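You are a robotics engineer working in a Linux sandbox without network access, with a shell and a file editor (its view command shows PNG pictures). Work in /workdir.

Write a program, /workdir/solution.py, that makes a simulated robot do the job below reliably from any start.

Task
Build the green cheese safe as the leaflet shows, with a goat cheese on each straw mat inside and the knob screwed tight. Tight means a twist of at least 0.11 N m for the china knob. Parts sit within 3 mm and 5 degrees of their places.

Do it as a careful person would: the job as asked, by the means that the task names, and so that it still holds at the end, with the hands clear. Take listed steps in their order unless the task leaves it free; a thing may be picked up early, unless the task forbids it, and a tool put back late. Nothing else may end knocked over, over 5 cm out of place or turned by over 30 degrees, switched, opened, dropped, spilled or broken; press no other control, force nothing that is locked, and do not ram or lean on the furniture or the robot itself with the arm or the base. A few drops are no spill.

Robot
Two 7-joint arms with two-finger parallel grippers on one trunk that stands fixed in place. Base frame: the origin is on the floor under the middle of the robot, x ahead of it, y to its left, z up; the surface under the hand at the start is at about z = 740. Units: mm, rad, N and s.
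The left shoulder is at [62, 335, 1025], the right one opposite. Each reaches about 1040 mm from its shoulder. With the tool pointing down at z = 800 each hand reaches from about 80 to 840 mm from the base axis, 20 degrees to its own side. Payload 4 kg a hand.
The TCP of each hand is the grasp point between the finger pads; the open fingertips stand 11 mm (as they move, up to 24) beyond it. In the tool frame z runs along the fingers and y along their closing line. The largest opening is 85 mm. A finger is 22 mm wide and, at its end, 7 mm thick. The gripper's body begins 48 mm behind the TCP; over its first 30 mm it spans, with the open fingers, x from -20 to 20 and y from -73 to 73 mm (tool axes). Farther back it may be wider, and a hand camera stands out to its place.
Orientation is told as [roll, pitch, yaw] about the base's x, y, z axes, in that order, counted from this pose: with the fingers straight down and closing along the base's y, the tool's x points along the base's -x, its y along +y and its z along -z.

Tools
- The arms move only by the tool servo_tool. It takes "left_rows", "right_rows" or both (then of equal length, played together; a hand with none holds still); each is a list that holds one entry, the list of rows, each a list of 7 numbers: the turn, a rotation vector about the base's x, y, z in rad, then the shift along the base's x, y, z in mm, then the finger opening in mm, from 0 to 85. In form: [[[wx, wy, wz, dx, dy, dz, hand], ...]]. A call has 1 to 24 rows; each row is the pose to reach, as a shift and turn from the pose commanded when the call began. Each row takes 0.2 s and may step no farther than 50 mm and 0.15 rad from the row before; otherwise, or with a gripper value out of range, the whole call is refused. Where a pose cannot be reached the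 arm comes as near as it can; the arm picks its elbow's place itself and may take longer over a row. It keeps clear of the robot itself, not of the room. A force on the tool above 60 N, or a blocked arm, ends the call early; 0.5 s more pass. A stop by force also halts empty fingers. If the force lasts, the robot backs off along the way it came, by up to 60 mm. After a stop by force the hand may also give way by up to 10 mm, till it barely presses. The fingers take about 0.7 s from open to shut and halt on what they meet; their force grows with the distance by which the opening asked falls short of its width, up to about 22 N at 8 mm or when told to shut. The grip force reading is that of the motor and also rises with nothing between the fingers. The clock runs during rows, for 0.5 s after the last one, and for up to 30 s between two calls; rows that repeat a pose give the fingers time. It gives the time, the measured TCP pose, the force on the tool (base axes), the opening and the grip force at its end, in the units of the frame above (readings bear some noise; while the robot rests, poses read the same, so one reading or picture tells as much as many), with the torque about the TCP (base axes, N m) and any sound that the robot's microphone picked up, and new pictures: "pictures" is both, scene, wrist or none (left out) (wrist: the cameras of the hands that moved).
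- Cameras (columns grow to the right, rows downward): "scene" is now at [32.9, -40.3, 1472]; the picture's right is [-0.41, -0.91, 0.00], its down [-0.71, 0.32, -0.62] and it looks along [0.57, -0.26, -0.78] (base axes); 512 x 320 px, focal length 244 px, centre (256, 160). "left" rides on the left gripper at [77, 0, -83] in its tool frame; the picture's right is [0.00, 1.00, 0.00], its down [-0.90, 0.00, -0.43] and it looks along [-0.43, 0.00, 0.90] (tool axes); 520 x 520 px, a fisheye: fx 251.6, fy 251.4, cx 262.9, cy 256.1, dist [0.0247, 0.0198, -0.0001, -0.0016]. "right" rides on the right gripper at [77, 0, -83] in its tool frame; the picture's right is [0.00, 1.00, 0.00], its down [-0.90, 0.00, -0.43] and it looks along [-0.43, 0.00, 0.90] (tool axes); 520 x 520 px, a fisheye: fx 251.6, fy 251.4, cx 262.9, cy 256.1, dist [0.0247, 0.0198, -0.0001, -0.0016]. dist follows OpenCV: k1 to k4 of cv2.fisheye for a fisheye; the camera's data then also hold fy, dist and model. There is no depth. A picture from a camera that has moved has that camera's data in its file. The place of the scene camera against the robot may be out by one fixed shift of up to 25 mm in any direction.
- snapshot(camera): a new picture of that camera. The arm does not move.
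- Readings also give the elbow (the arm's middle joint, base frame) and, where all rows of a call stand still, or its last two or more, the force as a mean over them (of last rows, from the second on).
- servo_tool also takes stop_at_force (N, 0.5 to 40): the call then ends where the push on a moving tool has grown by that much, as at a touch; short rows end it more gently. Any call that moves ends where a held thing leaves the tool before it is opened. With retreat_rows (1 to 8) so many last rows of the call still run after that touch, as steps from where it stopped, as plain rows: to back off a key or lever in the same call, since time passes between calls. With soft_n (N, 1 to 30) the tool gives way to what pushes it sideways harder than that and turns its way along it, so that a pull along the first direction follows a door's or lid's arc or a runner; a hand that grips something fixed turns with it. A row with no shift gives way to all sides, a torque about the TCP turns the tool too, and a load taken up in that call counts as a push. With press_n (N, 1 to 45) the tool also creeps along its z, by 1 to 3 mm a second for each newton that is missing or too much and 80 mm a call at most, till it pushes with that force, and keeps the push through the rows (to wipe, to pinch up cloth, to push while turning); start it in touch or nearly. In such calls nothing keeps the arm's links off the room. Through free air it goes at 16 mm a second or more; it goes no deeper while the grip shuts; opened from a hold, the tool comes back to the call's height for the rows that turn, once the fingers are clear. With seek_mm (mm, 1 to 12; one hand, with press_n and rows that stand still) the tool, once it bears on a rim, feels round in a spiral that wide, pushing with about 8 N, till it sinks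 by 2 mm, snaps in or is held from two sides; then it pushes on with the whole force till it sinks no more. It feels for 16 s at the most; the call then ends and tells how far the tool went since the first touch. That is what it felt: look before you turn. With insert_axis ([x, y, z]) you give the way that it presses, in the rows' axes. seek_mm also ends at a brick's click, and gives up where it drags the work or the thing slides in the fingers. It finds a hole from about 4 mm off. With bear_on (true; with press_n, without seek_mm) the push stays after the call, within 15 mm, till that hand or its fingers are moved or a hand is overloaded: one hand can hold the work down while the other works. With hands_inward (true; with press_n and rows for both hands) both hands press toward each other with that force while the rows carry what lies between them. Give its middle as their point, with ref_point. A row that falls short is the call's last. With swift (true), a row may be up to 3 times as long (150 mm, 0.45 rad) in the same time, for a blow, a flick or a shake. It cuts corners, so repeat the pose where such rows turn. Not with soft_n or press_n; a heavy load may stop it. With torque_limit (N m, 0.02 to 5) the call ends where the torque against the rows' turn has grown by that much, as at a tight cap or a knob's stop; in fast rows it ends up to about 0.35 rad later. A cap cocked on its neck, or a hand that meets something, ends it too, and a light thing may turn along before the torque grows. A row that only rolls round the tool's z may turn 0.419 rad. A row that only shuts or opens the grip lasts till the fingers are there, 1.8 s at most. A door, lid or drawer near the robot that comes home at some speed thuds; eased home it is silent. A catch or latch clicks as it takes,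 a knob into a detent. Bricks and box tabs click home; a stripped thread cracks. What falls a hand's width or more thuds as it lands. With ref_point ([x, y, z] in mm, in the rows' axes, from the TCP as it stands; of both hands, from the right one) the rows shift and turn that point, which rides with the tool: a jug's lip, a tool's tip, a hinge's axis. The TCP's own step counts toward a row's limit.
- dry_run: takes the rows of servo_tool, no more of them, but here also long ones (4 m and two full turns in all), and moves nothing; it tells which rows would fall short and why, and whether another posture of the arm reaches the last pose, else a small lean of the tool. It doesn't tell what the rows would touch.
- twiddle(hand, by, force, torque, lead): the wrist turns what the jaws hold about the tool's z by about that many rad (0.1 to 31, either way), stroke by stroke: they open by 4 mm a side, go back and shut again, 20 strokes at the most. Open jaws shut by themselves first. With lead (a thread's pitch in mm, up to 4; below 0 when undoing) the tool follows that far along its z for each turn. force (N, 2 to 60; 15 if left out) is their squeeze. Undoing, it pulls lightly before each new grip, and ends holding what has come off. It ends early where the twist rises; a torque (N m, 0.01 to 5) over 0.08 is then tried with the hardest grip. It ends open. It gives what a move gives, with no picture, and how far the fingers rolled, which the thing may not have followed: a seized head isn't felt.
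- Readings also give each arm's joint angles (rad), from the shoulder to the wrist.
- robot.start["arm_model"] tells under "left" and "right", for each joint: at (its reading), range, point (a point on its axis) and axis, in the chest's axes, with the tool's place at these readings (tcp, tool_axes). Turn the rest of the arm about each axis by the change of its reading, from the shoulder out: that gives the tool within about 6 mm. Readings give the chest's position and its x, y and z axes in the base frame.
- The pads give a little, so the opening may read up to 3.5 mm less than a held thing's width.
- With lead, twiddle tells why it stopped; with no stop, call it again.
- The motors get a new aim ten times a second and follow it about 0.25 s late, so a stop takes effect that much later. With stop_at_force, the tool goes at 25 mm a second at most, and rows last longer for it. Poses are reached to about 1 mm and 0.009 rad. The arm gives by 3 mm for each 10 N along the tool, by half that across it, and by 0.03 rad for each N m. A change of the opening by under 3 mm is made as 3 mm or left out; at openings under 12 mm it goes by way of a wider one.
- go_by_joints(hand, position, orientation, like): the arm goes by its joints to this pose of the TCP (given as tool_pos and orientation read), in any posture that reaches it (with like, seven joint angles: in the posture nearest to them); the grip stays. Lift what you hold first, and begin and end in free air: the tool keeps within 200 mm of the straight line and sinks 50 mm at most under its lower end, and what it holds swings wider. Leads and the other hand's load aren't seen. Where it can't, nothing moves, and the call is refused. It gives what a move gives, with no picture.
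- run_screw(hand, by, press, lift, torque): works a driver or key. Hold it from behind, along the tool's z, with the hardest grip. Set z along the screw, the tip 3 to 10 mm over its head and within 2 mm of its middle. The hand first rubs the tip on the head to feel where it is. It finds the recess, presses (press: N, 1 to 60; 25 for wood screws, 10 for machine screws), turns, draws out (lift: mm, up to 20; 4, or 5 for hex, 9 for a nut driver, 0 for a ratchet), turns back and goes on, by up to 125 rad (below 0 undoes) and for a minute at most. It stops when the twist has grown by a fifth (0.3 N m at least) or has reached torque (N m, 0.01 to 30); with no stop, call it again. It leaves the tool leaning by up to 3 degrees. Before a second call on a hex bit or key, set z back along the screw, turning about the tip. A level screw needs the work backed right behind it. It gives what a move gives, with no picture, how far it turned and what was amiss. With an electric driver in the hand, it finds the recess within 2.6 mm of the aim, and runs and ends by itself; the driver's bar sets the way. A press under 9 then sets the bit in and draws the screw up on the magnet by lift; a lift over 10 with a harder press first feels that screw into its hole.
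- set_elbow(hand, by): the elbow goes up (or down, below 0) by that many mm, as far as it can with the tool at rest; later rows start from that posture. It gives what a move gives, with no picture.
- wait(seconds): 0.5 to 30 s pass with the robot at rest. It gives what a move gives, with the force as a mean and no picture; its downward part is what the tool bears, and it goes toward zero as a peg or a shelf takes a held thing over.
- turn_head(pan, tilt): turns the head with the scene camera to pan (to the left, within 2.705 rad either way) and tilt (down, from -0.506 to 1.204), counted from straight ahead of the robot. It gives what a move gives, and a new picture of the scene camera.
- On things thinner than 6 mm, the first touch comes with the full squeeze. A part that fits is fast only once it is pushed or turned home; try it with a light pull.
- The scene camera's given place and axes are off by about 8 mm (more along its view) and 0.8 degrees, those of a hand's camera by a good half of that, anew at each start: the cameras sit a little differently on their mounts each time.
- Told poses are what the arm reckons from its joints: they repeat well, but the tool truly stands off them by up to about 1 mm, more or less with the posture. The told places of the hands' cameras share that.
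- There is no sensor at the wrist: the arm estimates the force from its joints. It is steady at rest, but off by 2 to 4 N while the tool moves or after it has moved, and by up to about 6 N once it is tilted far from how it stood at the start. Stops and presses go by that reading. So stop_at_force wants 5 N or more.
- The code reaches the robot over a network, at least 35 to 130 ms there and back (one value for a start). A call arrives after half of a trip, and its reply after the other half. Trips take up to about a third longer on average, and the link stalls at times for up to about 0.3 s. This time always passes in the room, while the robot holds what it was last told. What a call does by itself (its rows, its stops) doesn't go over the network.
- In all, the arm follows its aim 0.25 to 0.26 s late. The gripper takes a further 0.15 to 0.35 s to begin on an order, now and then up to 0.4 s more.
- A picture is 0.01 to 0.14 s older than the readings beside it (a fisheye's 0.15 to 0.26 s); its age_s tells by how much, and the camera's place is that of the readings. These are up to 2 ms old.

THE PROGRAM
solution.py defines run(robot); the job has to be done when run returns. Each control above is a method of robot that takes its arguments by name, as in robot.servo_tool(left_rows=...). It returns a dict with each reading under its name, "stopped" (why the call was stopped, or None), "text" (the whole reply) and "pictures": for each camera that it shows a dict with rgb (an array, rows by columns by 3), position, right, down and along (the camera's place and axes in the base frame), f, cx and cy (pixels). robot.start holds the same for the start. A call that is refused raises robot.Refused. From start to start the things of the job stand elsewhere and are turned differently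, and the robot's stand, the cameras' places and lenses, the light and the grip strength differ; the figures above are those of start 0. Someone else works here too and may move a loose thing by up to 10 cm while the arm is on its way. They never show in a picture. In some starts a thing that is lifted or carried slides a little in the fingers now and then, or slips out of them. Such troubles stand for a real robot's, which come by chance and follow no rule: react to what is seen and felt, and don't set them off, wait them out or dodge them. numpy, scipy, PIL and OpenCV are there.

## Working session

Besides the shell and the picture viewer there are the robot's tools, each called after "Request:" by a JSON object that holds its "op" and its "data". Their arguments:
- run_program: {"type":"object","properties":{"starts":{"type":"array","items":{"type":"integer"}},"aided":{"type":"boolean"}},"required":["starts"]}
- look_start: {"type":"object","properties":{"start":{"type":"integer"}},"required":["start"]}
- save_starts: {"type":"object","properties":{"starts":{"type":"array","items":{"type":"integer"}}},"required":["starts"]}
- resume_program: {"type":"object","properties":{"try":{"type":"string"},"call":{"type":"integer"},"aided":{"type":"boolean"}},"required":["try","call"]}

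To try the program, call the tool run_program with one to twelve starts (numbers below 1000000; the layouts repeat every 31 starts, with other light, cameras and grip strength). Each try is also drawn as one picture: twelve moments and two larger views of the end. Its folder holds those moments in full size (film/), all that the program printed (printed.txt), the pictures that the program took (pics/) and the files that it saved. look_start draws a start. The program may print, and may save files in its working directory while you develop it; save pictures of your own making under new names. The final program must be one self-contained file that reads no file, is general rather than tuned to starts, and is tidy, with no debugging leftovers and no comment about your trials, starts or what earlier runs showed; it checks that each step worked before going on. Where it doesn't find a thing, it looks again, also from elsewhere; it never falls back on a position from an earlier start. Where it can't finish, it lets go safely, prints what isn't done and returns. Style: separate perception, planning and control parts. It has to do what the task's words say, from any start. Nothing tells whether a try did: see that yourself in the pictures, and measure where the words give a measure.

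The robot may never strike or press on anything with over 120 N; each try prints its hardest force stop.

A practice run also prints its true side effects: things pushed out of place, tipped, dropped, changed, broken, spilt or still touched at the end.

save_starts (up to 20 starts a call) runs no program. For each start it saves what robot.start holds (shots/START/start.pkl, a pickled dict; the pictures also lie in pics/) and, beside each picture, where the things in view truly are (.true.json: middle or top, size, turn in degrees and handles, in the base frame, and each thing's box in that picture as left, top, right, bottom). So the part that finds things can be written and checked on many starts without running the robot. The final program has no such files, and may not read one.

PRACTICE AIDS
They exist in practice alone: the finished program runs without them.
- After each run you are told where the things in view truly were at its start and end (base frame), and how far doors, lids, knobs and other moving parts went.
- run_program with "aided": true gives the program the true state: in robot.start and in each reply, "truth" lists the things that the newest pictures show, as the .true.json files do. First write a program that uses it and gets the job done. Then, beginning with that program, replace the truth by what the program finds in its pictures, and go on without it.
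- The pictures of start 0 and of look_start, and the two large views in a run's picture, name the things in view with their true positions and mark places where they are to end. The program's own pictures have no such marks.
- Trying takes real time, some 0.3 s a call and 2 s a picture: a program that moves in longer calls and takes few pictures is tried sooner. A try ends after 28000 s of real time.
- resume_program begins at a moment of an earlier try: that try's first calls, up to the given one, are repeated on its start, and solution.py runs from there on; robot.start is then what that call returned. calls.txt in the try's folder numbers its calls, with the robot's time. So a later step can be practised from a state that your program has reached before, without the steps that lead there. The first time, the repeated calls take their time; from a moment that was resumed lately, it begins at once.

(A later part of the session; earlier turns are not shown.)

```bash
cd /workdir && cat src/g_job.py; cat dev/build.py dev/devtail.py dev/collect_tail.py dev/fv.py dev/proto.py dev/ed.py dev/calls.py; ls dev runs
```

```text
# =====================================================================================
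# The job
# =====================================================================================

SPARE_TRIES = 4
FAR_OUT = 30.0


class Job:
    """The leaflet's steps, in their order."""

    def __init__(self, robot):
        self.worker = Worker(robot)
        self.room, self.planner, self.hands = self.worker.room, self.worker.planner, self.worker.hands
        self.troubles, self.pulls = (Hitch, robot.Refused), 0
        room = self.room
        self.steps = [("lay the cheeses on the mats", room.cheeses, room.floor, MAT_PLACES),
                      ("stand the posts in the floor", room.posts, room.floor, POST_PLACES),
                      ("slide the panels between the posts", room.panels, room.floor, PANEL_PLACES),
                      ("set the roof on the posts", [room.roof], room.floor, [ROOF_PLACE]),
                      ("screw the knob tight", [room.knob], room.roof, [KNOB_PLACE])]

    def attempt(self, action, *arguments):
        """Tells whether an action went through."""
        try:
            action(*arguments)
        except self.troubles as trouble:
            print(f"Hitch: {trouble}")
            return False
        return True

    def build(self):
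        if any(self.attempt(self.worker.get_ready) for _ in range(3)):
            while self.steps and self.fill(*self.steps[0][1:]):
                self.steps.pop(0)

    def fill(self, parts, bearer, places):
        """Sets a part into each place, looking round anew after a hitch; tells whether all are in."""
        sure = True
        for _ in range(len(parts) + SPARE_TRIES):
            free = [place for place in places
                    if not any(part.built and distance(part.place, place) < 5 for part in parts)]
            if not free:
                break
            sure = ((sure or self.attempt(self.worker.survey))
                    and self.attempt(self.add, [part for part in parts if part.known and not part.built], bearer, free))
        return all(part.built for part in parts)

    def add(self, parts, bearer, free):
        """Brings one part to the farthest free place, or sees to one that is on the bearer but not yet right."""
        worker = self.worker
        if not parts or not bearer.known:
            raise Hitch(f"a part for the {bearer.name}, or the {bearer.name} itself, was not found")
        arm = min(self.hands, key=lambda hand: np.linalg.norm(hand.arm.wrist(parts[0].pose))).arm
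        free = sorted(free, key=lambda place: -np.linalg.norm(arm.wrist(bearer.pose @ place)))
        astray = [part for part in parts if part.bearer is bearer]
        if astray and not any(hand.thing for hand in self.hands):
            parts, free = astray[:1], sorted(free, key=lambda place: distance(place, astray[0].place))
            if self.inspect(parts[0], free[0]):
                return
        elif self.too_far(parts[0]):
            handles = [post for post in self.room.posts if post.built]
            if handles:
                self.pulls += 1
                return worker.draw_near(min(handles, key=lambda post: np.linalg.norm(arm.wrist(post.pose))))
            free.reverse()
        hand, place = self.fetch(parts, bearer, free[0])
        part = hand.thing
        if part.name == "cheese":
            worker.lay(hand, bearer, place)
        else:
            worker.insert(hand, bearer, place)
            if part is self.room.knob:
                part.built = worker.screw(hand)
                return
            worker.let_go(hand, bearer, place)
        worker.check(hand, part)
        part.built = in_place(part.place, place)
        note("built", part.built, (inverse(place) @ part.place)[:3, 3], part)  #DEV

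    def too_far(self, part):
        """Whether the floor should be drawn nearer before this part goes in."""
        return (part.name in ("post", "panel") and self.pulls < 2 and not any(hand.thing for hand in self.hands)
                and self.room.holder.known and self.planner.shortfall(self.room.floor.pose) > FAR_OUT
                and np.linalg.norm(self.planner.pull()) > 15)

    def inspect(self, part, place):
        """Looks closely at a part on its bearer, and screws on with a knob; tells whether the part may stay."""
        worker, knob = self.worker, part is self.room.knob
        move = self.planner.move([part], part.bearer.pose @ place, upright=knob)
        if not move:
            raise Hitch(f"no hand gets at the {part.name} on the {part.bearer.name}")
        worker.approach(move.hand, part, move.grip)
        if knob:
            worker.reach_round(move.hand, part, move.grip)
            part.built = worker.screw(move.hand)
        else:
            part.built = in_place(part.place, place)
        return knob or part.built

    def fetch(self, parts, bearer, place):
        """Gets a part into a hand that can set it in; gives that hand, and the place as turned for its grip."""
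        worker, planner = self.worker, self.planner
        upright = parts[0] is self.room.knob
        for hand in self.hands:
            if hand.thing:
                goal = planner.placing(hand, bearer.pose @ place)
                if goal is None:
                    self.put_back(hand)
                    raise Hitch("a part could not be set in as it was held")
                return hand, inverse(bearer.pose) @ goal
        move = planner.move(parts, bearer.pose @ place, upright)
        if not move and parts[0].name in ("cheese", "roof", "knob"):
            relay = planner.relay(parts[0], bearer.pose @ place, upright)
            note("relay", relay and relay.place[:3, 3])  #DEV
            if relay:
                worker.take(relay.hand, relay.thing, relay.grip)
                worker.lay(relay.hand, None, relay.place)
                worker.check(relay.hand, relay.thing)
                move = planner.move(parts, bearer.pose @ place, upright)
        if not move:
            raise Hitch(f"no grip takes a {parts[0].name} to its place")
        note("move", move.thing.name, move.hand.name, move.cost, np.degrees(np.pi - tilt_of(move.grip)), move.place[:3, 3])  #DEV
        place = inverse(bearer.pose) @ move.place
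        worker.take(move.hand, move.thing, move.grip)
        return move.hand, place

    def put_back(self, hand):
        self.worker.lay(hand, *hand.thing.seats[0])

    def wind_up(self):
        """Returns what a hand still holds, and takes the hands clear."""
        for hand in self.hands:
            any(not hand.thing or self.attempt(self.put_back, hand) for _ in range(2))
        for hand in self.hands:
            self.attempt(self.worker.stand_by, [hand])


def run(robot):
    job = Job(robot)
    job.build()
    job.wind_up()
    if job.steps:
        print("Not done: " + "; ".join(step[0] for step in job.steps) + ".")
    else:
        print("The cheese safe is built and its knob is tight.")
import glob,sys,re
s=''.join(open(f).read().rstrip('\n')+'\n\n\n' for f in sorted(glob.glob('/workdir/src/*.py'))).rstrip('\n')+'\n'
if 'dev' in sys.argv: s+=open('/workdir/dev/devtail.py').read()
else: s=''.join(l for l in s.splitlines(True) if not l.rstrip().endswith('#DEV'))
compile(s,'solution.py','exec'); open('/workdir/solution.py','w').write(s); print(len(s.splitlines()),'lines')


# ---- development wrapper ----
import pickle as _pk, time as _tm, traceback as _tb
_DEV = {"t": 0.0, "n": 0, "truth": [], "file": None}
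_NAMES = {'floor':'cheese safe floor','roof':'cheese safe roof','cheese':'goat cheese','knob':'china knob','post':'grooved post','panel':'gauze panel','holder':'post holder','rack':'panel holder','leaflet':'cheese safe leaflet'}
_MID = {'floor':14,'roof':28.5,'cheese':16,'knob':17,'post':50,'panel':49.5,'holder':10,'rack':12,'leaflet':132}
def _fmt(a):
    if isinstance(a, Room): return ' '.join(_fmt(t) for t in a.things if not t.bearer)
    if isinstance(a, Thing):
        if not a.known: return f'<{a.name} ?>'
        c = carry(a.pose, (96 * (a.name == 'leaflet'), 0, _MID[a.name])); s = '<%s %.0f,%.0f,%.0f' % (a.name, *c)
        T = [t for t in _DEV['truth'] if t['name'] == _NAMES[a.name]]
        if T:
            u = min(T, key=lambda u: np.linalg.norm(c - u['centre'])); per = {'post':360,'floor':180,'panel':180}.get(a.name, 90)
            s += ' err %.1f,%.1f,%.1f' % tuple(c - u['centre']) + ('' if a.name in ROUND else ' y%.0f' % wrap(np.degrees(yaw_of(a.pose)) - u['yaw'], per)) + ' t%d' % u['tilt']
        return s + '>'
    if isinstance(a, (float, np.floating)): return '%.3f' % a if abs(a) < .1 else '%.2f' % a if abs(a) < 10 else '%.1f' % a
    if isinstance(a, (np.ndarray, list, tuple)): return '[' + ' '.join(_fmt(x) for x in a) + ']'
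    return str(a)
def note(*a):
    line = '%d %.0fs ' % (_DEV['n'], _DEV['t']) + ' '.join(_fmt(x) for x in a)
    if _DEV['file']: _DEV['file'].write(line + '\n'); _DEV['file'].flush()
    elif _DEV.get('echo'): print(line)
import os as _os, re as _re, random as _rnd
_DROPS = {}
_m = _re.search(r'start(\d+)', _os.getcwd()); _START = int(_m.group(1)) if _m else -1
def _inject(name, args):
    for h in ('left', 'right'):
        rows = args.get(h + '_rows', [[]])[0] if name == 'servo_tool' else []
        if len(rows) == 4 and abs(rows[-1][5] - 22) < .1: _DEV['takes'] = _DEV.get('takes', 0) + 1; _DEV['armed'] = h
        elif rows and _DEV.get('armed') == h:
            _DEV['armed'] = None
            if _DEV['takes'] in _DEV['drops']:
                j = _rnd.Random(_START * 31 + _DEV['takes']).randrange(max(1, len(rows) - 2)); del rows[j + 4:]
                for r in rows[j:]: r[6] = _DEV['last'][h + '_gripper_width'] + 14
                return h, _DEV['takes'], j
class _Recorder:
    def __init__(s, robot):
        s._r = robot; s.start = robot.start; s.Refused = robot.Refused; s._f = open('log.pk', 'wb'); s._keep('start', {}, robot.start)
    def _keep(s, name, args, reply):
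        _pk.dump((name, args, reply), s._f); s._f.flush()
    def __getattr__(s, name):
        def call(**args):
            _DEV['n'] += 1
            hit = _inject(name, args)
            try: reply = getattr(s._r, name)(**args)
            except s.Refused as e:
                s._keep(name, args, str(e)); note('REFUSED', name, e); raise
            if hit: reply = dict(reply); reply['stopped'] = 'injected: the held thing left the tool'; note('INJECTED', hit)
            _DEV['last'] = reply if 'left_gripper_width' in reply else _DEV['last']
            s._keep(name, args, dict(reply)); _DEV['t'] = reply.get('time_s', _DEV['t'])
            if reply.get('truth'): _DEV['truth'] = reply['truth']
            if 'sound' in reply.get('text', '') or 'heard' in reply.get('text', ''): note('SOUND', [l for l in reply['text'].split('\n') if 'sound' in l or 'heard' in l])
            return reply
        return call
_run = run
_print = print
def print(*a):
    _print(*a)
    if _DEV['file']: note('PRINT', *a)
def run(robot):
    _DEV['file'] = open('notes.txt', 'w'); _DEV['last'] = robot.start
    _DEV['drops'] = [_START % 100] if 1000 <= _START < 100000 else []
    note('start', _START, _os.getcwd())
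    try: _run(_Recorder(robot))
    except Exception:
        note('CRASH', _tb.format_exc()); raise
    finally: _print('time', _DEV['t'], 'calls', _DEV['n'], 'cpu', round(_tm.process_time()))

class _Done(BaseException): pass
_survey = Worker.survey
def _collect(self, views=None):
    fallen = [t for t in self.room.things if not t.known and t.last_seen is not None]
    if not fallen: return _survey(self, views)
    note('FELL', fallen[0].name, fallen[0].last_seen[:3, 3])
    R = self.room; n0 = _DEV['n']
    state = [(t.name, None if t.bearer is None else R.things.index(t.bearer), t.place, t.built) for t in R.things]
    self.tour(OVERVIEW); n1 = _DEV['n']; self.circle(fallen[0].last_seen)
    _pk.dump(dict(state=state, thing=R.things.index(fallen[0]), spot=fallen[0].last_seen, n=(n0, n1, _DEV['n']), mounts={h.name: h.mount for h in self.hands}), open('fell.pk', 'wb'))
    self.stand_by(self.hands)
    _print(fallen[0].name, [(t['centre'], t['tilt']) for t in _DEV['truth'] if t['name'] == _NAMES[fallen[0].name] and t['tilt'] > 3])
    raise _Done()
Worker.survey = _collect
_run2 = run
def run(robot):
    try: _run2(robot)
    except _Done: pass
from pv import *
from rp import records
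NM={'post':'grooved post','panel':'gauze panel','roof':'cheese safe roof','knob':'china knob','cheese':'goat cheese'}
def fell(run):
    e=pickle.load(open(f'/workdir/runs/{run}/fell.pk','rb')); R=Room()
    for t,(n,b,p,built) in zip(R.things,e['state']): t.place,t.built,t.bearer=p,built,None if b is None else R.things[b]
    th=R.things[e['thing']]; th.last_seen=e['spot']; n0,n1,n2=e['n']; over,near,T=[],[],[]
    for i,(n,a,r) in enumerate(records(run)):
        if n0<i<=n2 and not isinstance(r,str) and r.get('pictures'):
            (over if i<=n1 else near).extend(mkview(r,h,e['mounts'][h]) for h in r['pictures'] if h!='scene'); T+=[t for t in r.get('truth',[]) if t['name']==NM[th.name]]
    others=[carry(t.pose,(0,0,50)) for t in R.things if t.name==th.name and t.known]
    T=max(T,key=lambda t:min([np.linalg.norm(o-t['centre']) for o in others]+[999]),default=None)
    return R,th,over,near,T
RUNS=[os.path.basename(os.path.dirname(f)) for f in sorted(glob.glob('/workdir/runs/*/fell.pk'))]
def crop(v,c,r=95,sc=3,items=(),others=Shape()):
    p=v.project(np.array(c,float)); box=np.clip(np.r_[p-r,p+r],0,520).astype(int)
    return overlay(v,list(items),sc=sc,box=box,mask=False,others=others)
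if __name__=='__main__':
    ims=[]
    for run in (sys.argv[1:] or RUNS):
        R,th,over,near,T=fell(run); print(run,th.name,len(near),th.last_seen[:3,3].round(),T and (T['centre'],T['yaw'],T['tilt'],T['foot_top_z']))
        c=T['centre'] if T else th.last_seen[:3,3]
        for v in (near[0],near[len(near)//2]): ims.append(label(crop(v,c,110),run[9:],330))
    mont(ims,6,'/workdir/v/a.png')
from fv import *
import time
CLOUD_CELL, CLOUD_REACH, CLOUD_TOP = 2.5, 190, 190
def edge_image(view):
    """For each pixel: how surely it lies on an edge, and the edge's way in the picture."""
    planes = view.planes * np.float32(ANY_CONTRAST) * GAMMA
    across, down = (cv2.Sobel(planes, -1, *order) / 4 for order in ((1, 0), (0, 1)))
    tensor = cv2.GaussianBlur(np.dstack([(across ** 2 - down ** 2).sum(axis=2), 2 * (across * down).sum(axis=2)]), (0, 0), 0.8)
    size, angle = np.sqrt(np.linalg.norm(tensor, axis=2)), np.arctan2(tensor[..., 1], tensor[..., 0]) / 2
    crest = size / (cv2.dilate(size, np.ones((5, 5))) + 1e-6)
    return np.dstack([np.minimum(size / EDGE_STEP, 1) * crest ** 2 * view.clear, -np.sin(angle), np.cos(angle)]).astype(np.float32)
def cloud(views, spot, others):
    steps = np.arange(-CLOUD_REACH, CLOUD_REACH, CLOUD_CELL, dtype=np.float32)
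    grid = np.stack(np.meshgrid(steps + spot[0], steps + spot[1], TABLE + np.arange(-5, CLOUD_TOP, CLOUD_CELL), indexing="ij"), axis=-1)
    images = [edge_image(view) for view in views]
    votes = sum(view.sample(image[..., 0], view.project(grid.reshape(len(steps), -1, 3))) for view, image in zip(views, images)).reshape(grid.shape[:3])
    cells = np.argwhere(votes > 2.2); points = grid[tuple(cells.T)]
    normals, strengths, seen = [], [], []
    for view, image in zip(views, images):
        pixels = view.project(points)
        columns, rows = np.clip(pixels.round().astype(int), 0, 519).T
        edge = image[rows, columns]
        slopes = np.stack([view.project(points + step) - pixels for step in np.eye(3)], axis=1)
        normals.append(unit(slopes[..., 0] * edge[:, 2:] - slopes[..., 1] * edge[:, 1:2]))
        seen.append(view.shows(pixels) & ~hidden(points + 6 * unit(view.pose[:3, 3] - points), view.pose[:3, 3], others.solids))
        strengths.append(edge[:, 0] * seen[-1])
    normals, strengths = np.array(normals), np.array(strengths)
    ways = np.linalg.eigh(np.einsum("vn,vni,vnj->nij", strengths, normals, normals))[1][..., 0]
    support = np.sum(strengths * np.exp(-0.5 * (np.sum(normals * ways, axis=2) / 0.15) ** 2), axis=0)
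    merit = (support - 1.5) / (np.sum(seen, axis=0) - 1.5).clip(2.5)
    volume = np.zeros(grid.shape[:3], np.float32); volume[tuple(cells.T)] = merit
    from scipy.ndimage import maximum_filter
    peak = maximum_filter(volume, (1, 1, 7))[tuple(cells.T)]
    relief = Relief(others); relief.depth(points[:1], 4); c = relief.cells(points)
    keep = (merit > 0.4) & (merit >= 0.9 * peak) & (points[:, 2] > relief.maps[4][c[:, 0], c[:, 1]] + 3.5)
    print('cells', len(cells), 'kept', keep.sum())
    return points[keep], ways[keep], merit[keep]
if __name__=='__main__':
    ims=[]
    for run in (sys.argv[1:] or RUNS):
        R,th,over,near,T=fell(run); t=time.time(); s=th.last_seen[:3,3]
        P,W,M=cloud(near,s,R.around()); print(run,round(time.time()-t,1))
        im=np.full((380,380,3),255,np.uint8)
        for _,c in R.around().solids: cv2.polylines(im,[cv2.convexHull((190-(c-s)[:,1::-1]).round().astype(np.int32))],True,(200,200,200))
        for p,w,m in zip(P,W,M):
            col=cv2.applyColorMap(np.uint8([[min(255,(p[2]-740)*1.6)]]),cv2.COLORMAP_TURBO)[0,0].tolist(); q=190-(p-s)[1::-1]; d=w[1::-1]*2
            cv2.line(im,tuple((q-d).round().astype(int)),tuple((q+d).round().astype(int)),col)
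        cv2.circle(im,tuple((190-(T['centre']-s)[1::-1]).round().astype(int)),4,(255,0,255),-1)
        ims.append(label(im,run[9:]+' '+th.name,380))
    mont(ims,5,'/workdir/v/a.png')
def sub(f,a,b):
    f='/workdir/src/'+f; s=open(f).read(); assert s.count(a)==1,(f,s.count(a),a); open(f,'w').write(s.replace(a,b))
def cut(f,a,b,new):
    f='/workdir/src/'+f; s=open(f).read(); i=s.index(a); j=s.index(b,i+1) if b else len(s); open(f,'w').write(s[:i]+new+s[j:])
from rp import records
import sys,numpy as np
run,a,b=sys.argv[1],int(sys.argv[2]),int(sys.argv[3]); key=sys.argv[4] if len(sys.argv)>4 else None
for i,(n,args,r) in enumerate(records(run)):
    if i<a or i>b or isinstance(r,str) or n=='dry_run': continue
    hs=[k[:-5] for k in args if k.endswith('_rows')] or [args.get('hand','right')]
    for h in hs:
        rows=args.get(h+'_rows',[[[0]*7]])[0]
        s='%d %.0fs %s n%d d%s aim%.0f pos%s rpy%s w%.1f g%.1f F%s'%(i,r['time_s'],h[0],len(rows),np.round(rows[-1][3:6]).astype(int).tolist(),rows[-1][6],r[h+'_tool_pos'],np.degrees(r[h+'_orientation']).round().astype(int).tolist(),r[h+'_gripper_width'],r[h+'_finger_force'],r[h+'_contact_force'])
        if key and r.get('pictures') and r.get('truth'):
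            T=[t for t in r['truth'] if key in t['name'] and 'holder' not in t['name']]
            if T: t=min(T,key=lambda t:np.linalg.norm(np.subtract(t['centre'],r[h+'_tool_pos']))); s+=' T%s y%d t%d'%(t['centre'],t['yaw'],t['tilt'])
        print(s.replace(', ',','),(r['stopped'] or '')[8:60].replace('(right hand)','').replace('(left hand)',''))
dev:
build.py
cal.pkl
calls.py
collect_tail.py
devtail.py
devtail0.py
dims.py
e1.py
e10.py
e2.py
e3.py
e4.py
e5.py
e6.py
e7.py
e8.py
e9.py
ed.py
fv.py
laytab.py
mont.py
plansim.py
proto.py
pv.py
reach.py
rp.py
show.py
src_011
t1.py
t10.py
t11.py
t12.py
t13.py
t14.py
t15.py
t16.py
t17.py
t18.py
t19.py
t2.py
t20.py
t21.py
t22.py
t23.py
t24.py
t25.py
t26.py
t27.py
t28.py
t29.py
t3.py
t4.py
t5.py
t6.py
t7.py
t8.py
t9.py
vis.py
x1.py
x2.py
xlib.py

runs:
002_start1
004_start1
005_start1
006_start1
007_start10
007_start15
007_start20
008_start1
009_start34
009_start36
009_start38
009_start41
009_start42
009_start45
009_start51
009_start55
009_start58
009_start61
010_start62
010_start63
010_start64
010_start67
010_start70
010_start76
010_start82
010_start89
011_start101
011_start62
011_start64
011_start67
011_start70
011_start76
011_start82
011_start95
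012_start70
013_start67
013_start70
013_start82
013_start95
014_start101
014_start64
014_start67
014_start70
014_start82
014_start95
015_start102
015_start103
015_start104
015_start105
015_start106
015_start107
015_start108
015_start109
016_start103
017_start1003
017_start1104
018_start1207
018_start1308
018_start1409
018_start1510
018_start1607
018_start1708
018_start1809
018_start1910
018_start2005
018_start2106
018_start2211
018_start2312
```

```bash
cd /workdir/dev && cat pv.py rp.py show.py t28.py | head -150; python3 t28.py 2>&1 | tail -40; python3 fv.py
```

```text
import sys,pickle,glob,json,os
sys.path.insert(0,'/workdir/dev')
note=lambda *a:None
for f in sorted(glob.glob('/workdir/src/*.py')): exec(compile(open(f).read(),f,'exec'))
from vis import mont
from reach import things
np.set_printoptions(precision=2,suppress=True,linewidth=170)
D=np.radians
CAM=frame((77,0,-83),Rotation.from_matrix(np.array([[0,1,0],[-.9026,0,-.4305],[-.4305,0,.9026]]).T).as_matrix())
def toolof(r,h): return frame(r[h+'_tool_pos'],Rotation.from_euler('xyz',r[h+'_orientation']).as_matrix()@TOOL_DOWN)
def mkview(r,h,mount):
    p=r['pictures'][h]; blocks=[carry(toolof(r,k),b) for k in('left','right') for b in gripper_blocks(r[k+'_gripper_width'])]
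    v=View(p,blocks,mount); v.raw=p['rgb']; v.tool=toolof(r,h); return v
def pk(f,mount,opening=None):
    r=pickle.load(open(f,'rb')); return mkview(r,list(r['pictures'])[0],mount,opening)
def overlay(v,items,sc=2,box=None,others=Shape(),mask=True,pad=15):
    im=cv2.resize(v.raw[:,:,::-1],None,fx=sc,fy=sc,interpolation=cv2.INTER_CUBIC); P=[]
    if mask:
        cs,_=cv2.findContours(cv2.resize(v.clear,None,fx=sc,fy=sc,interpolation=cv2.INTER_NEAREST),cv2.RETR_LIST,cv2.CHAIN_APPROX_NONE); cv2.drawContours(im,cs,-1,(255,120,0),1)
    for shape,pose in items:
        runs,cr=visible_runs(v,shape,pose,others)
        if not len(runs): continue
        a=v.project(carry(pose,runs[:,MIDDLE]-runs[:,SPAN]*.6)); b=v.project(carry(pose,runs[:,MIDDLE]+runs[:,SPAN]*.6)); P.append(a)
        for p,q,c in zip(a,b,cr): cv2.line(im,tuple((((p+.5)*sc-.5)*16).astype(int)),tuple((((q+.5)*sc-.5)*16).astype(int)),(255,0,0) if c else (255,0,255),1,cv2.LINE_AA,4)
    if isinstance(box,str) and P:
        P=np.vstack(P); box=np.clip(np.r_[P.min(0)-pad,P.max(0)+pad],0,520).astype(int)
    if box is not None and not isinstance(box,str): im=im[int(box[1]*sc):int(box[3]*sc),int(box[0]*sc):int(box[2]*sc)]
    return im[::-1,::-1].copy()
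def rectv(v,o,u,w,half,res=6,grid=5):
    hx,hy=half; a=np.arange(-hx*res,hx*res+1)/res; b=np.arange(-hy*res,hy*res+1)/res; A,B=np.meshgrid(a,b)
    X=np.array(o,float)+A[...,None]*np.array(u)+B[...,None]*np.array(w)
    im=cv2.remap(v.raw,v.project(X).astype(np.float32),None,cv2.INTER_CUBIC)[:,:,::-1].copy()
    for x in range(-(int(hx)//grid)*grid,int(hx)+1,grid):
        for y in range(-(int(hy)//grid)*grid,int(hy)+1,grid): cv2.circle(im,(int((x+hx)*res),int((y+hy)*res)),1,(255,0,255) if x and y else (0,0,255),-1)
    return im
def load(s,run='009'):
    L=pickle.load(open(f'/workdir/runs/{run}_start{s}/log.pkl','rb')); return L
def truths(L):
    T={}
    for tag,r in L:
        if tag.startswith('p_'): break
        for t in r.get('truth',[]): T[(t['name'],tuple(t['centre']))]=t
    G={}
    for (n,c),t in T.items(): G.setdefault(n,[]).append(t)
    return G
def tp(t,z=740): return flat(*t['centre'][:2],z,D(t['yaw']))
STARTS=(51,41,61,36,58,45,38,42,55,34)
def fits(*runs):
    return [e for r in runs for d in sorted(glob.glob(f'/workdir/runs/{r}')) if os.path.exists(d+'/fits.pk') for e in pickle.load(open(d+'/fits.pk','rb'))]
def scene(e,key='state'):
    R=Room()
    for t,(n,b,p,built) in zip(R.things,e[key]):
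        t.place,t.built=p,built; t.bearer=None if b is None else R.things[b] if isinstance(b,int) else Body(b[1],None,b[2])
    return R,R.things[e['thing']],([mkview(e['reply'],h,m) for h,m in zip(e['hands'],e['mounts'])] if 'hands' in e else [mkview(e['reply'],e['hand'],e['mount'])])
def label(im,s,size=400):
    k=size/max(im.shape[:2]); im=cv2.resize(im,None,fx=k,fy=k,interpolation=cv2.INTER_AREA)
    for i,l in enumerate(s.split('\n')): cv2.putText(im,l,(4,14+15*i),0,.45,(0,0,0),3); cv2.putText(im,l,(4,14+15*i),0,.45,(0,255,255),1)
    return im
def matchpic(v,shape,pose,others,sc=3,pad=25):
    im=overlay(v,[],sc=sc)[::-1,::-1].copy(); m=Match(v,shape,pose,others,2)
    if not len(m.points): return im[::-1,::-1].copy()
    P=v.project(carry(pose,m.points)); good=m.weight*np.exp(-.5*m.misses(pose)**2)
    for p,g,o in zip(P,good,m.outline): cv2.circle(im,tuple(((p+.5)*sc-.5).round().astype(int)),3 if o else 2,((0,200,0) if g>.6 else (0,220,255) if g>.3 else (0,0,255)) if o else (255,0,0),-1)
    b=np.clip(np.r_[P.min(0)-pad,P.max(0)+pad],0,520).astype(int)*sc
    return im[b[1]:b[3],b[0]:b[2]][::-1,::-1].copy()

def upright(im,v,p):
    a,b=v.project([p,p+30*UP]); d=-(b-a); ang=np.degrees(np.arctan2(d[0],-d[1])); h,w=im.shape[:2]
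    return cv2.warpAffine(im,cv2.getRotationMatrix2D((w/2,h/2),ang,1),(w,h),flags=cv2.INTER_CUBIC)
"""Replays a run with its own solution.py; collects every near look (kind, views, state)."""
import sys,pickle,os,types,io,contextlib
import numpy as np
def records(run):
    with open(f'/workdir/runs/{run}/log.pk','rb') as f:
        while True:
            try: yield pickle.load(f)
            except EOFError: return
class End(BaseException): pass
class Fake:
    class Refused(Exception): pass
    def __init__(s,run,g): s.it=records(run); s.start=next(s.it)[2]; s.g=g; s.last=s.start
    def __getattr__(s,name):
        def call(**a):
            try: n,args,r=next(s.it)
            except StopIteration: raise End()
            assert n==name,(n,name)
            s.g['_DEV']['n']+=1
            if isinstance(r,str): raise s.Refused(r)
            s.g['_DEV']['t']=r.get('time_s',0)
            if r.get('truth'): s.g['_DEV']['truth']=r['truth']
            s.last=r; return r
        return call
def collect(run):
    g={'__name__':'sol'}; exec(compile(open(f'/workdir/runs/{run}/solution.py').read(),'sol','exec'),g); out=[]; fk=Fake(run,g); R=g['Room']
    def state(room): return [(t.name,None if t.bearer is None else room.things.index(t.bearer) if t.bearer in room.things else ('hand',t.bearer.name,t.bearer.pose.copy()),None if t.place is None else t.place.copy(),t.built) for t in room.things]
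    def wrapm(name):
        f=getattr(R,name)
        def w(self,thing,views,*a,**k):
            V=views if isinstance(views,list) else [views]
            hands=[[h for h in('left','right') if h in fk.last.get('pictures',{}) and np.allclose(fk.last['pictures'][h]['position'],v.told[:3,3])][0] for v in V]
            e=dict(kind=name,run=run,n=g['_DEV']['n'],thing=self.things.index(thing),name=thing.name,state=state(self),args=a,hands=hands,mounts=[v.mount.copy() for v in V],reply=fk.last)
            r=f(self,thing,views,*a,**k); e['result']=getattr(r,'name',r); e['after']=state(self); out.append(e); return r
        setattr(R,name,w)
    for m in('sight','settle','sight_held'): wrapm(m)
    try:
        with contextlib.redirect_stdout(io.StringIO()): g['_run'](fk)
    except End: pass
    except Exception as e: print('replay ended',repr(e))
    pickle.dump(out,open(f'/workdir/runs/{run}/fits.pk','wb')); return out
if __name__=='__main__':
    for r in sys.argv[1:]: print(r,len(collect(r)),flush=True)
from pv import *
from rp import records
ims=[]
for spec in sys.argv[1:]:
    run,ns=spec.split(':'); ns=[int(x) for x in ns.split(',')]
    for i,(n,a,r) in enumerate(records(run)):
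        if i in ns:
            for h,p in r['pictures'].items():
                x0,y0,x1,y1=[int(x) for x in os.environ.get('B','60,60,460,460').split(',')]
                ims.append(label(p['rgb'][y0:y1,x0:x1,::-1][::-1,::-1].copy(),'%s #%d'%(run[4:],i),int(os.environ.get('S',480))))
mont(ims,int(os.environ.get('C',4)),'/workdir/v/a.png')
from pv import *
from rp import records
for d in sorted(glob.glob('/workdir/runs/'+sys.argv[1])):
    if not os.path.exists(d+'/log.pk'): continue
    run=os.path.basename(d); t0=None; pend=None; prev=None; k=0
    for i,(n,a,r) in enumerate(records(run)):
        if isinstance(r,str) or n=='dry_run': continue
        for h in('left','right'):
            rows=a.get(h+'_rows')
            if rows and len(rows[0])==4 and abs(rows[0][-1][5]-22)<.1: t0=prev['time_s']; p0=prev[h+'_tool_pos']; k+=1
        if r.get('stopped') and 'left the tool' in r['stopped']:
            h='left' if '(left' in r['stopped'] or ('left_rows' in a and 'right_rows' not in a) else 'right'
            print(run,i,'take',k,'t since take %.1f'%(r['time_s']-t0),'from',p0,'at',r[h+'_tool_pos'],'w',prev[h+'_gripper_width'],r[h+'_gripper_width'],r['stopped'][:22],'rows',len(a[h+'_rows'][0]), [l for l in r['text'].split('\n') if 'sound' in l or 'thud' in l]); pend=3
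        if pend and r.get('truth') and r.get('pictures'):
            T=[t for t in r['truth'] if t['tilt']>3 and 'leaflet' not in t['name']]
            if T: print('     ',[(t['name'],t['centre'],t['tilt']) for t in T]); pend=0
            else: pend-=1
        prev=r
    print(run,'takes',k)
Traceback (most recent call last):
  File "/workdir/dev/t28.py", line 3, in <module>
    for d in sorted(glob.glob('/workdir/runs/'+sys.argv[1])):
                                               ~~~~~~~~^^^
IndexError: list index out of range
017_start1003 post 6 [546. 140. 913.] ([657.0, 98.0, 763.0], 7.0, 102, [737.0, 789.0])
017_start1104 post 6 [ 598. -162.  900.] ([641.0, -115.0, 753.0], -167.0, 90, [740.0, 766.0])
018_start1207 post 5 [ 736. -220.  959.] ([735.0, -220.0, 810.0], -97.0, 0, [746.0, 874.0])
018_start1308 panel 6 [ 576. -110.  996.] ([553.0, -168.0, 789.0], -1.0, 6, [740.0, 839.0])
018_start1409 panel 6 [ 626. -146.  996.] ([589.0, -214.0, 769.0], -44.0, 92, [764.0, 774.0])
018_start1607 panel 6 [ 610. -331.  938.] ([583.0, -390.0, 795.0], 19.0, 2, [745.0, 844.0])
018_start1708 panel 6 [452. -68. 990.] ([451.0, -82.0, 769.0], 20.0, 88, [764.0, 775.0])
018_start1809 panel 6 [ 549.  -39. 1000.] ([630.0, -68.0, 800.0], -74.0, 90, [740.0, 859.0])
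018_start1910 panel 6 [ 483. -323.  900.] ([488.0, -393.0, 794.0], -1.0, 0, [745.0, 844.0])
018_start2005 post 6 [464.  64. 918.] ([397.0, -8.0, 753.0], -174.0, 90, [740.0, 766.0])
018_start2106 post 6 [ 534. -150.  908.] ([573.0, -153.0, 832.0], -15.0, 0, [768.0, 896.0])
018_start2211 roof 6 [540. 127. 964.] ([518.0, 211.0, 783.0], -104.0, 9, [740.0, 825.0])
018_start2312 roof 6 [512. -68. 964.] ([542.0, 197.0, 766.0], -160.0, 152, [700.0, 832.0])
```

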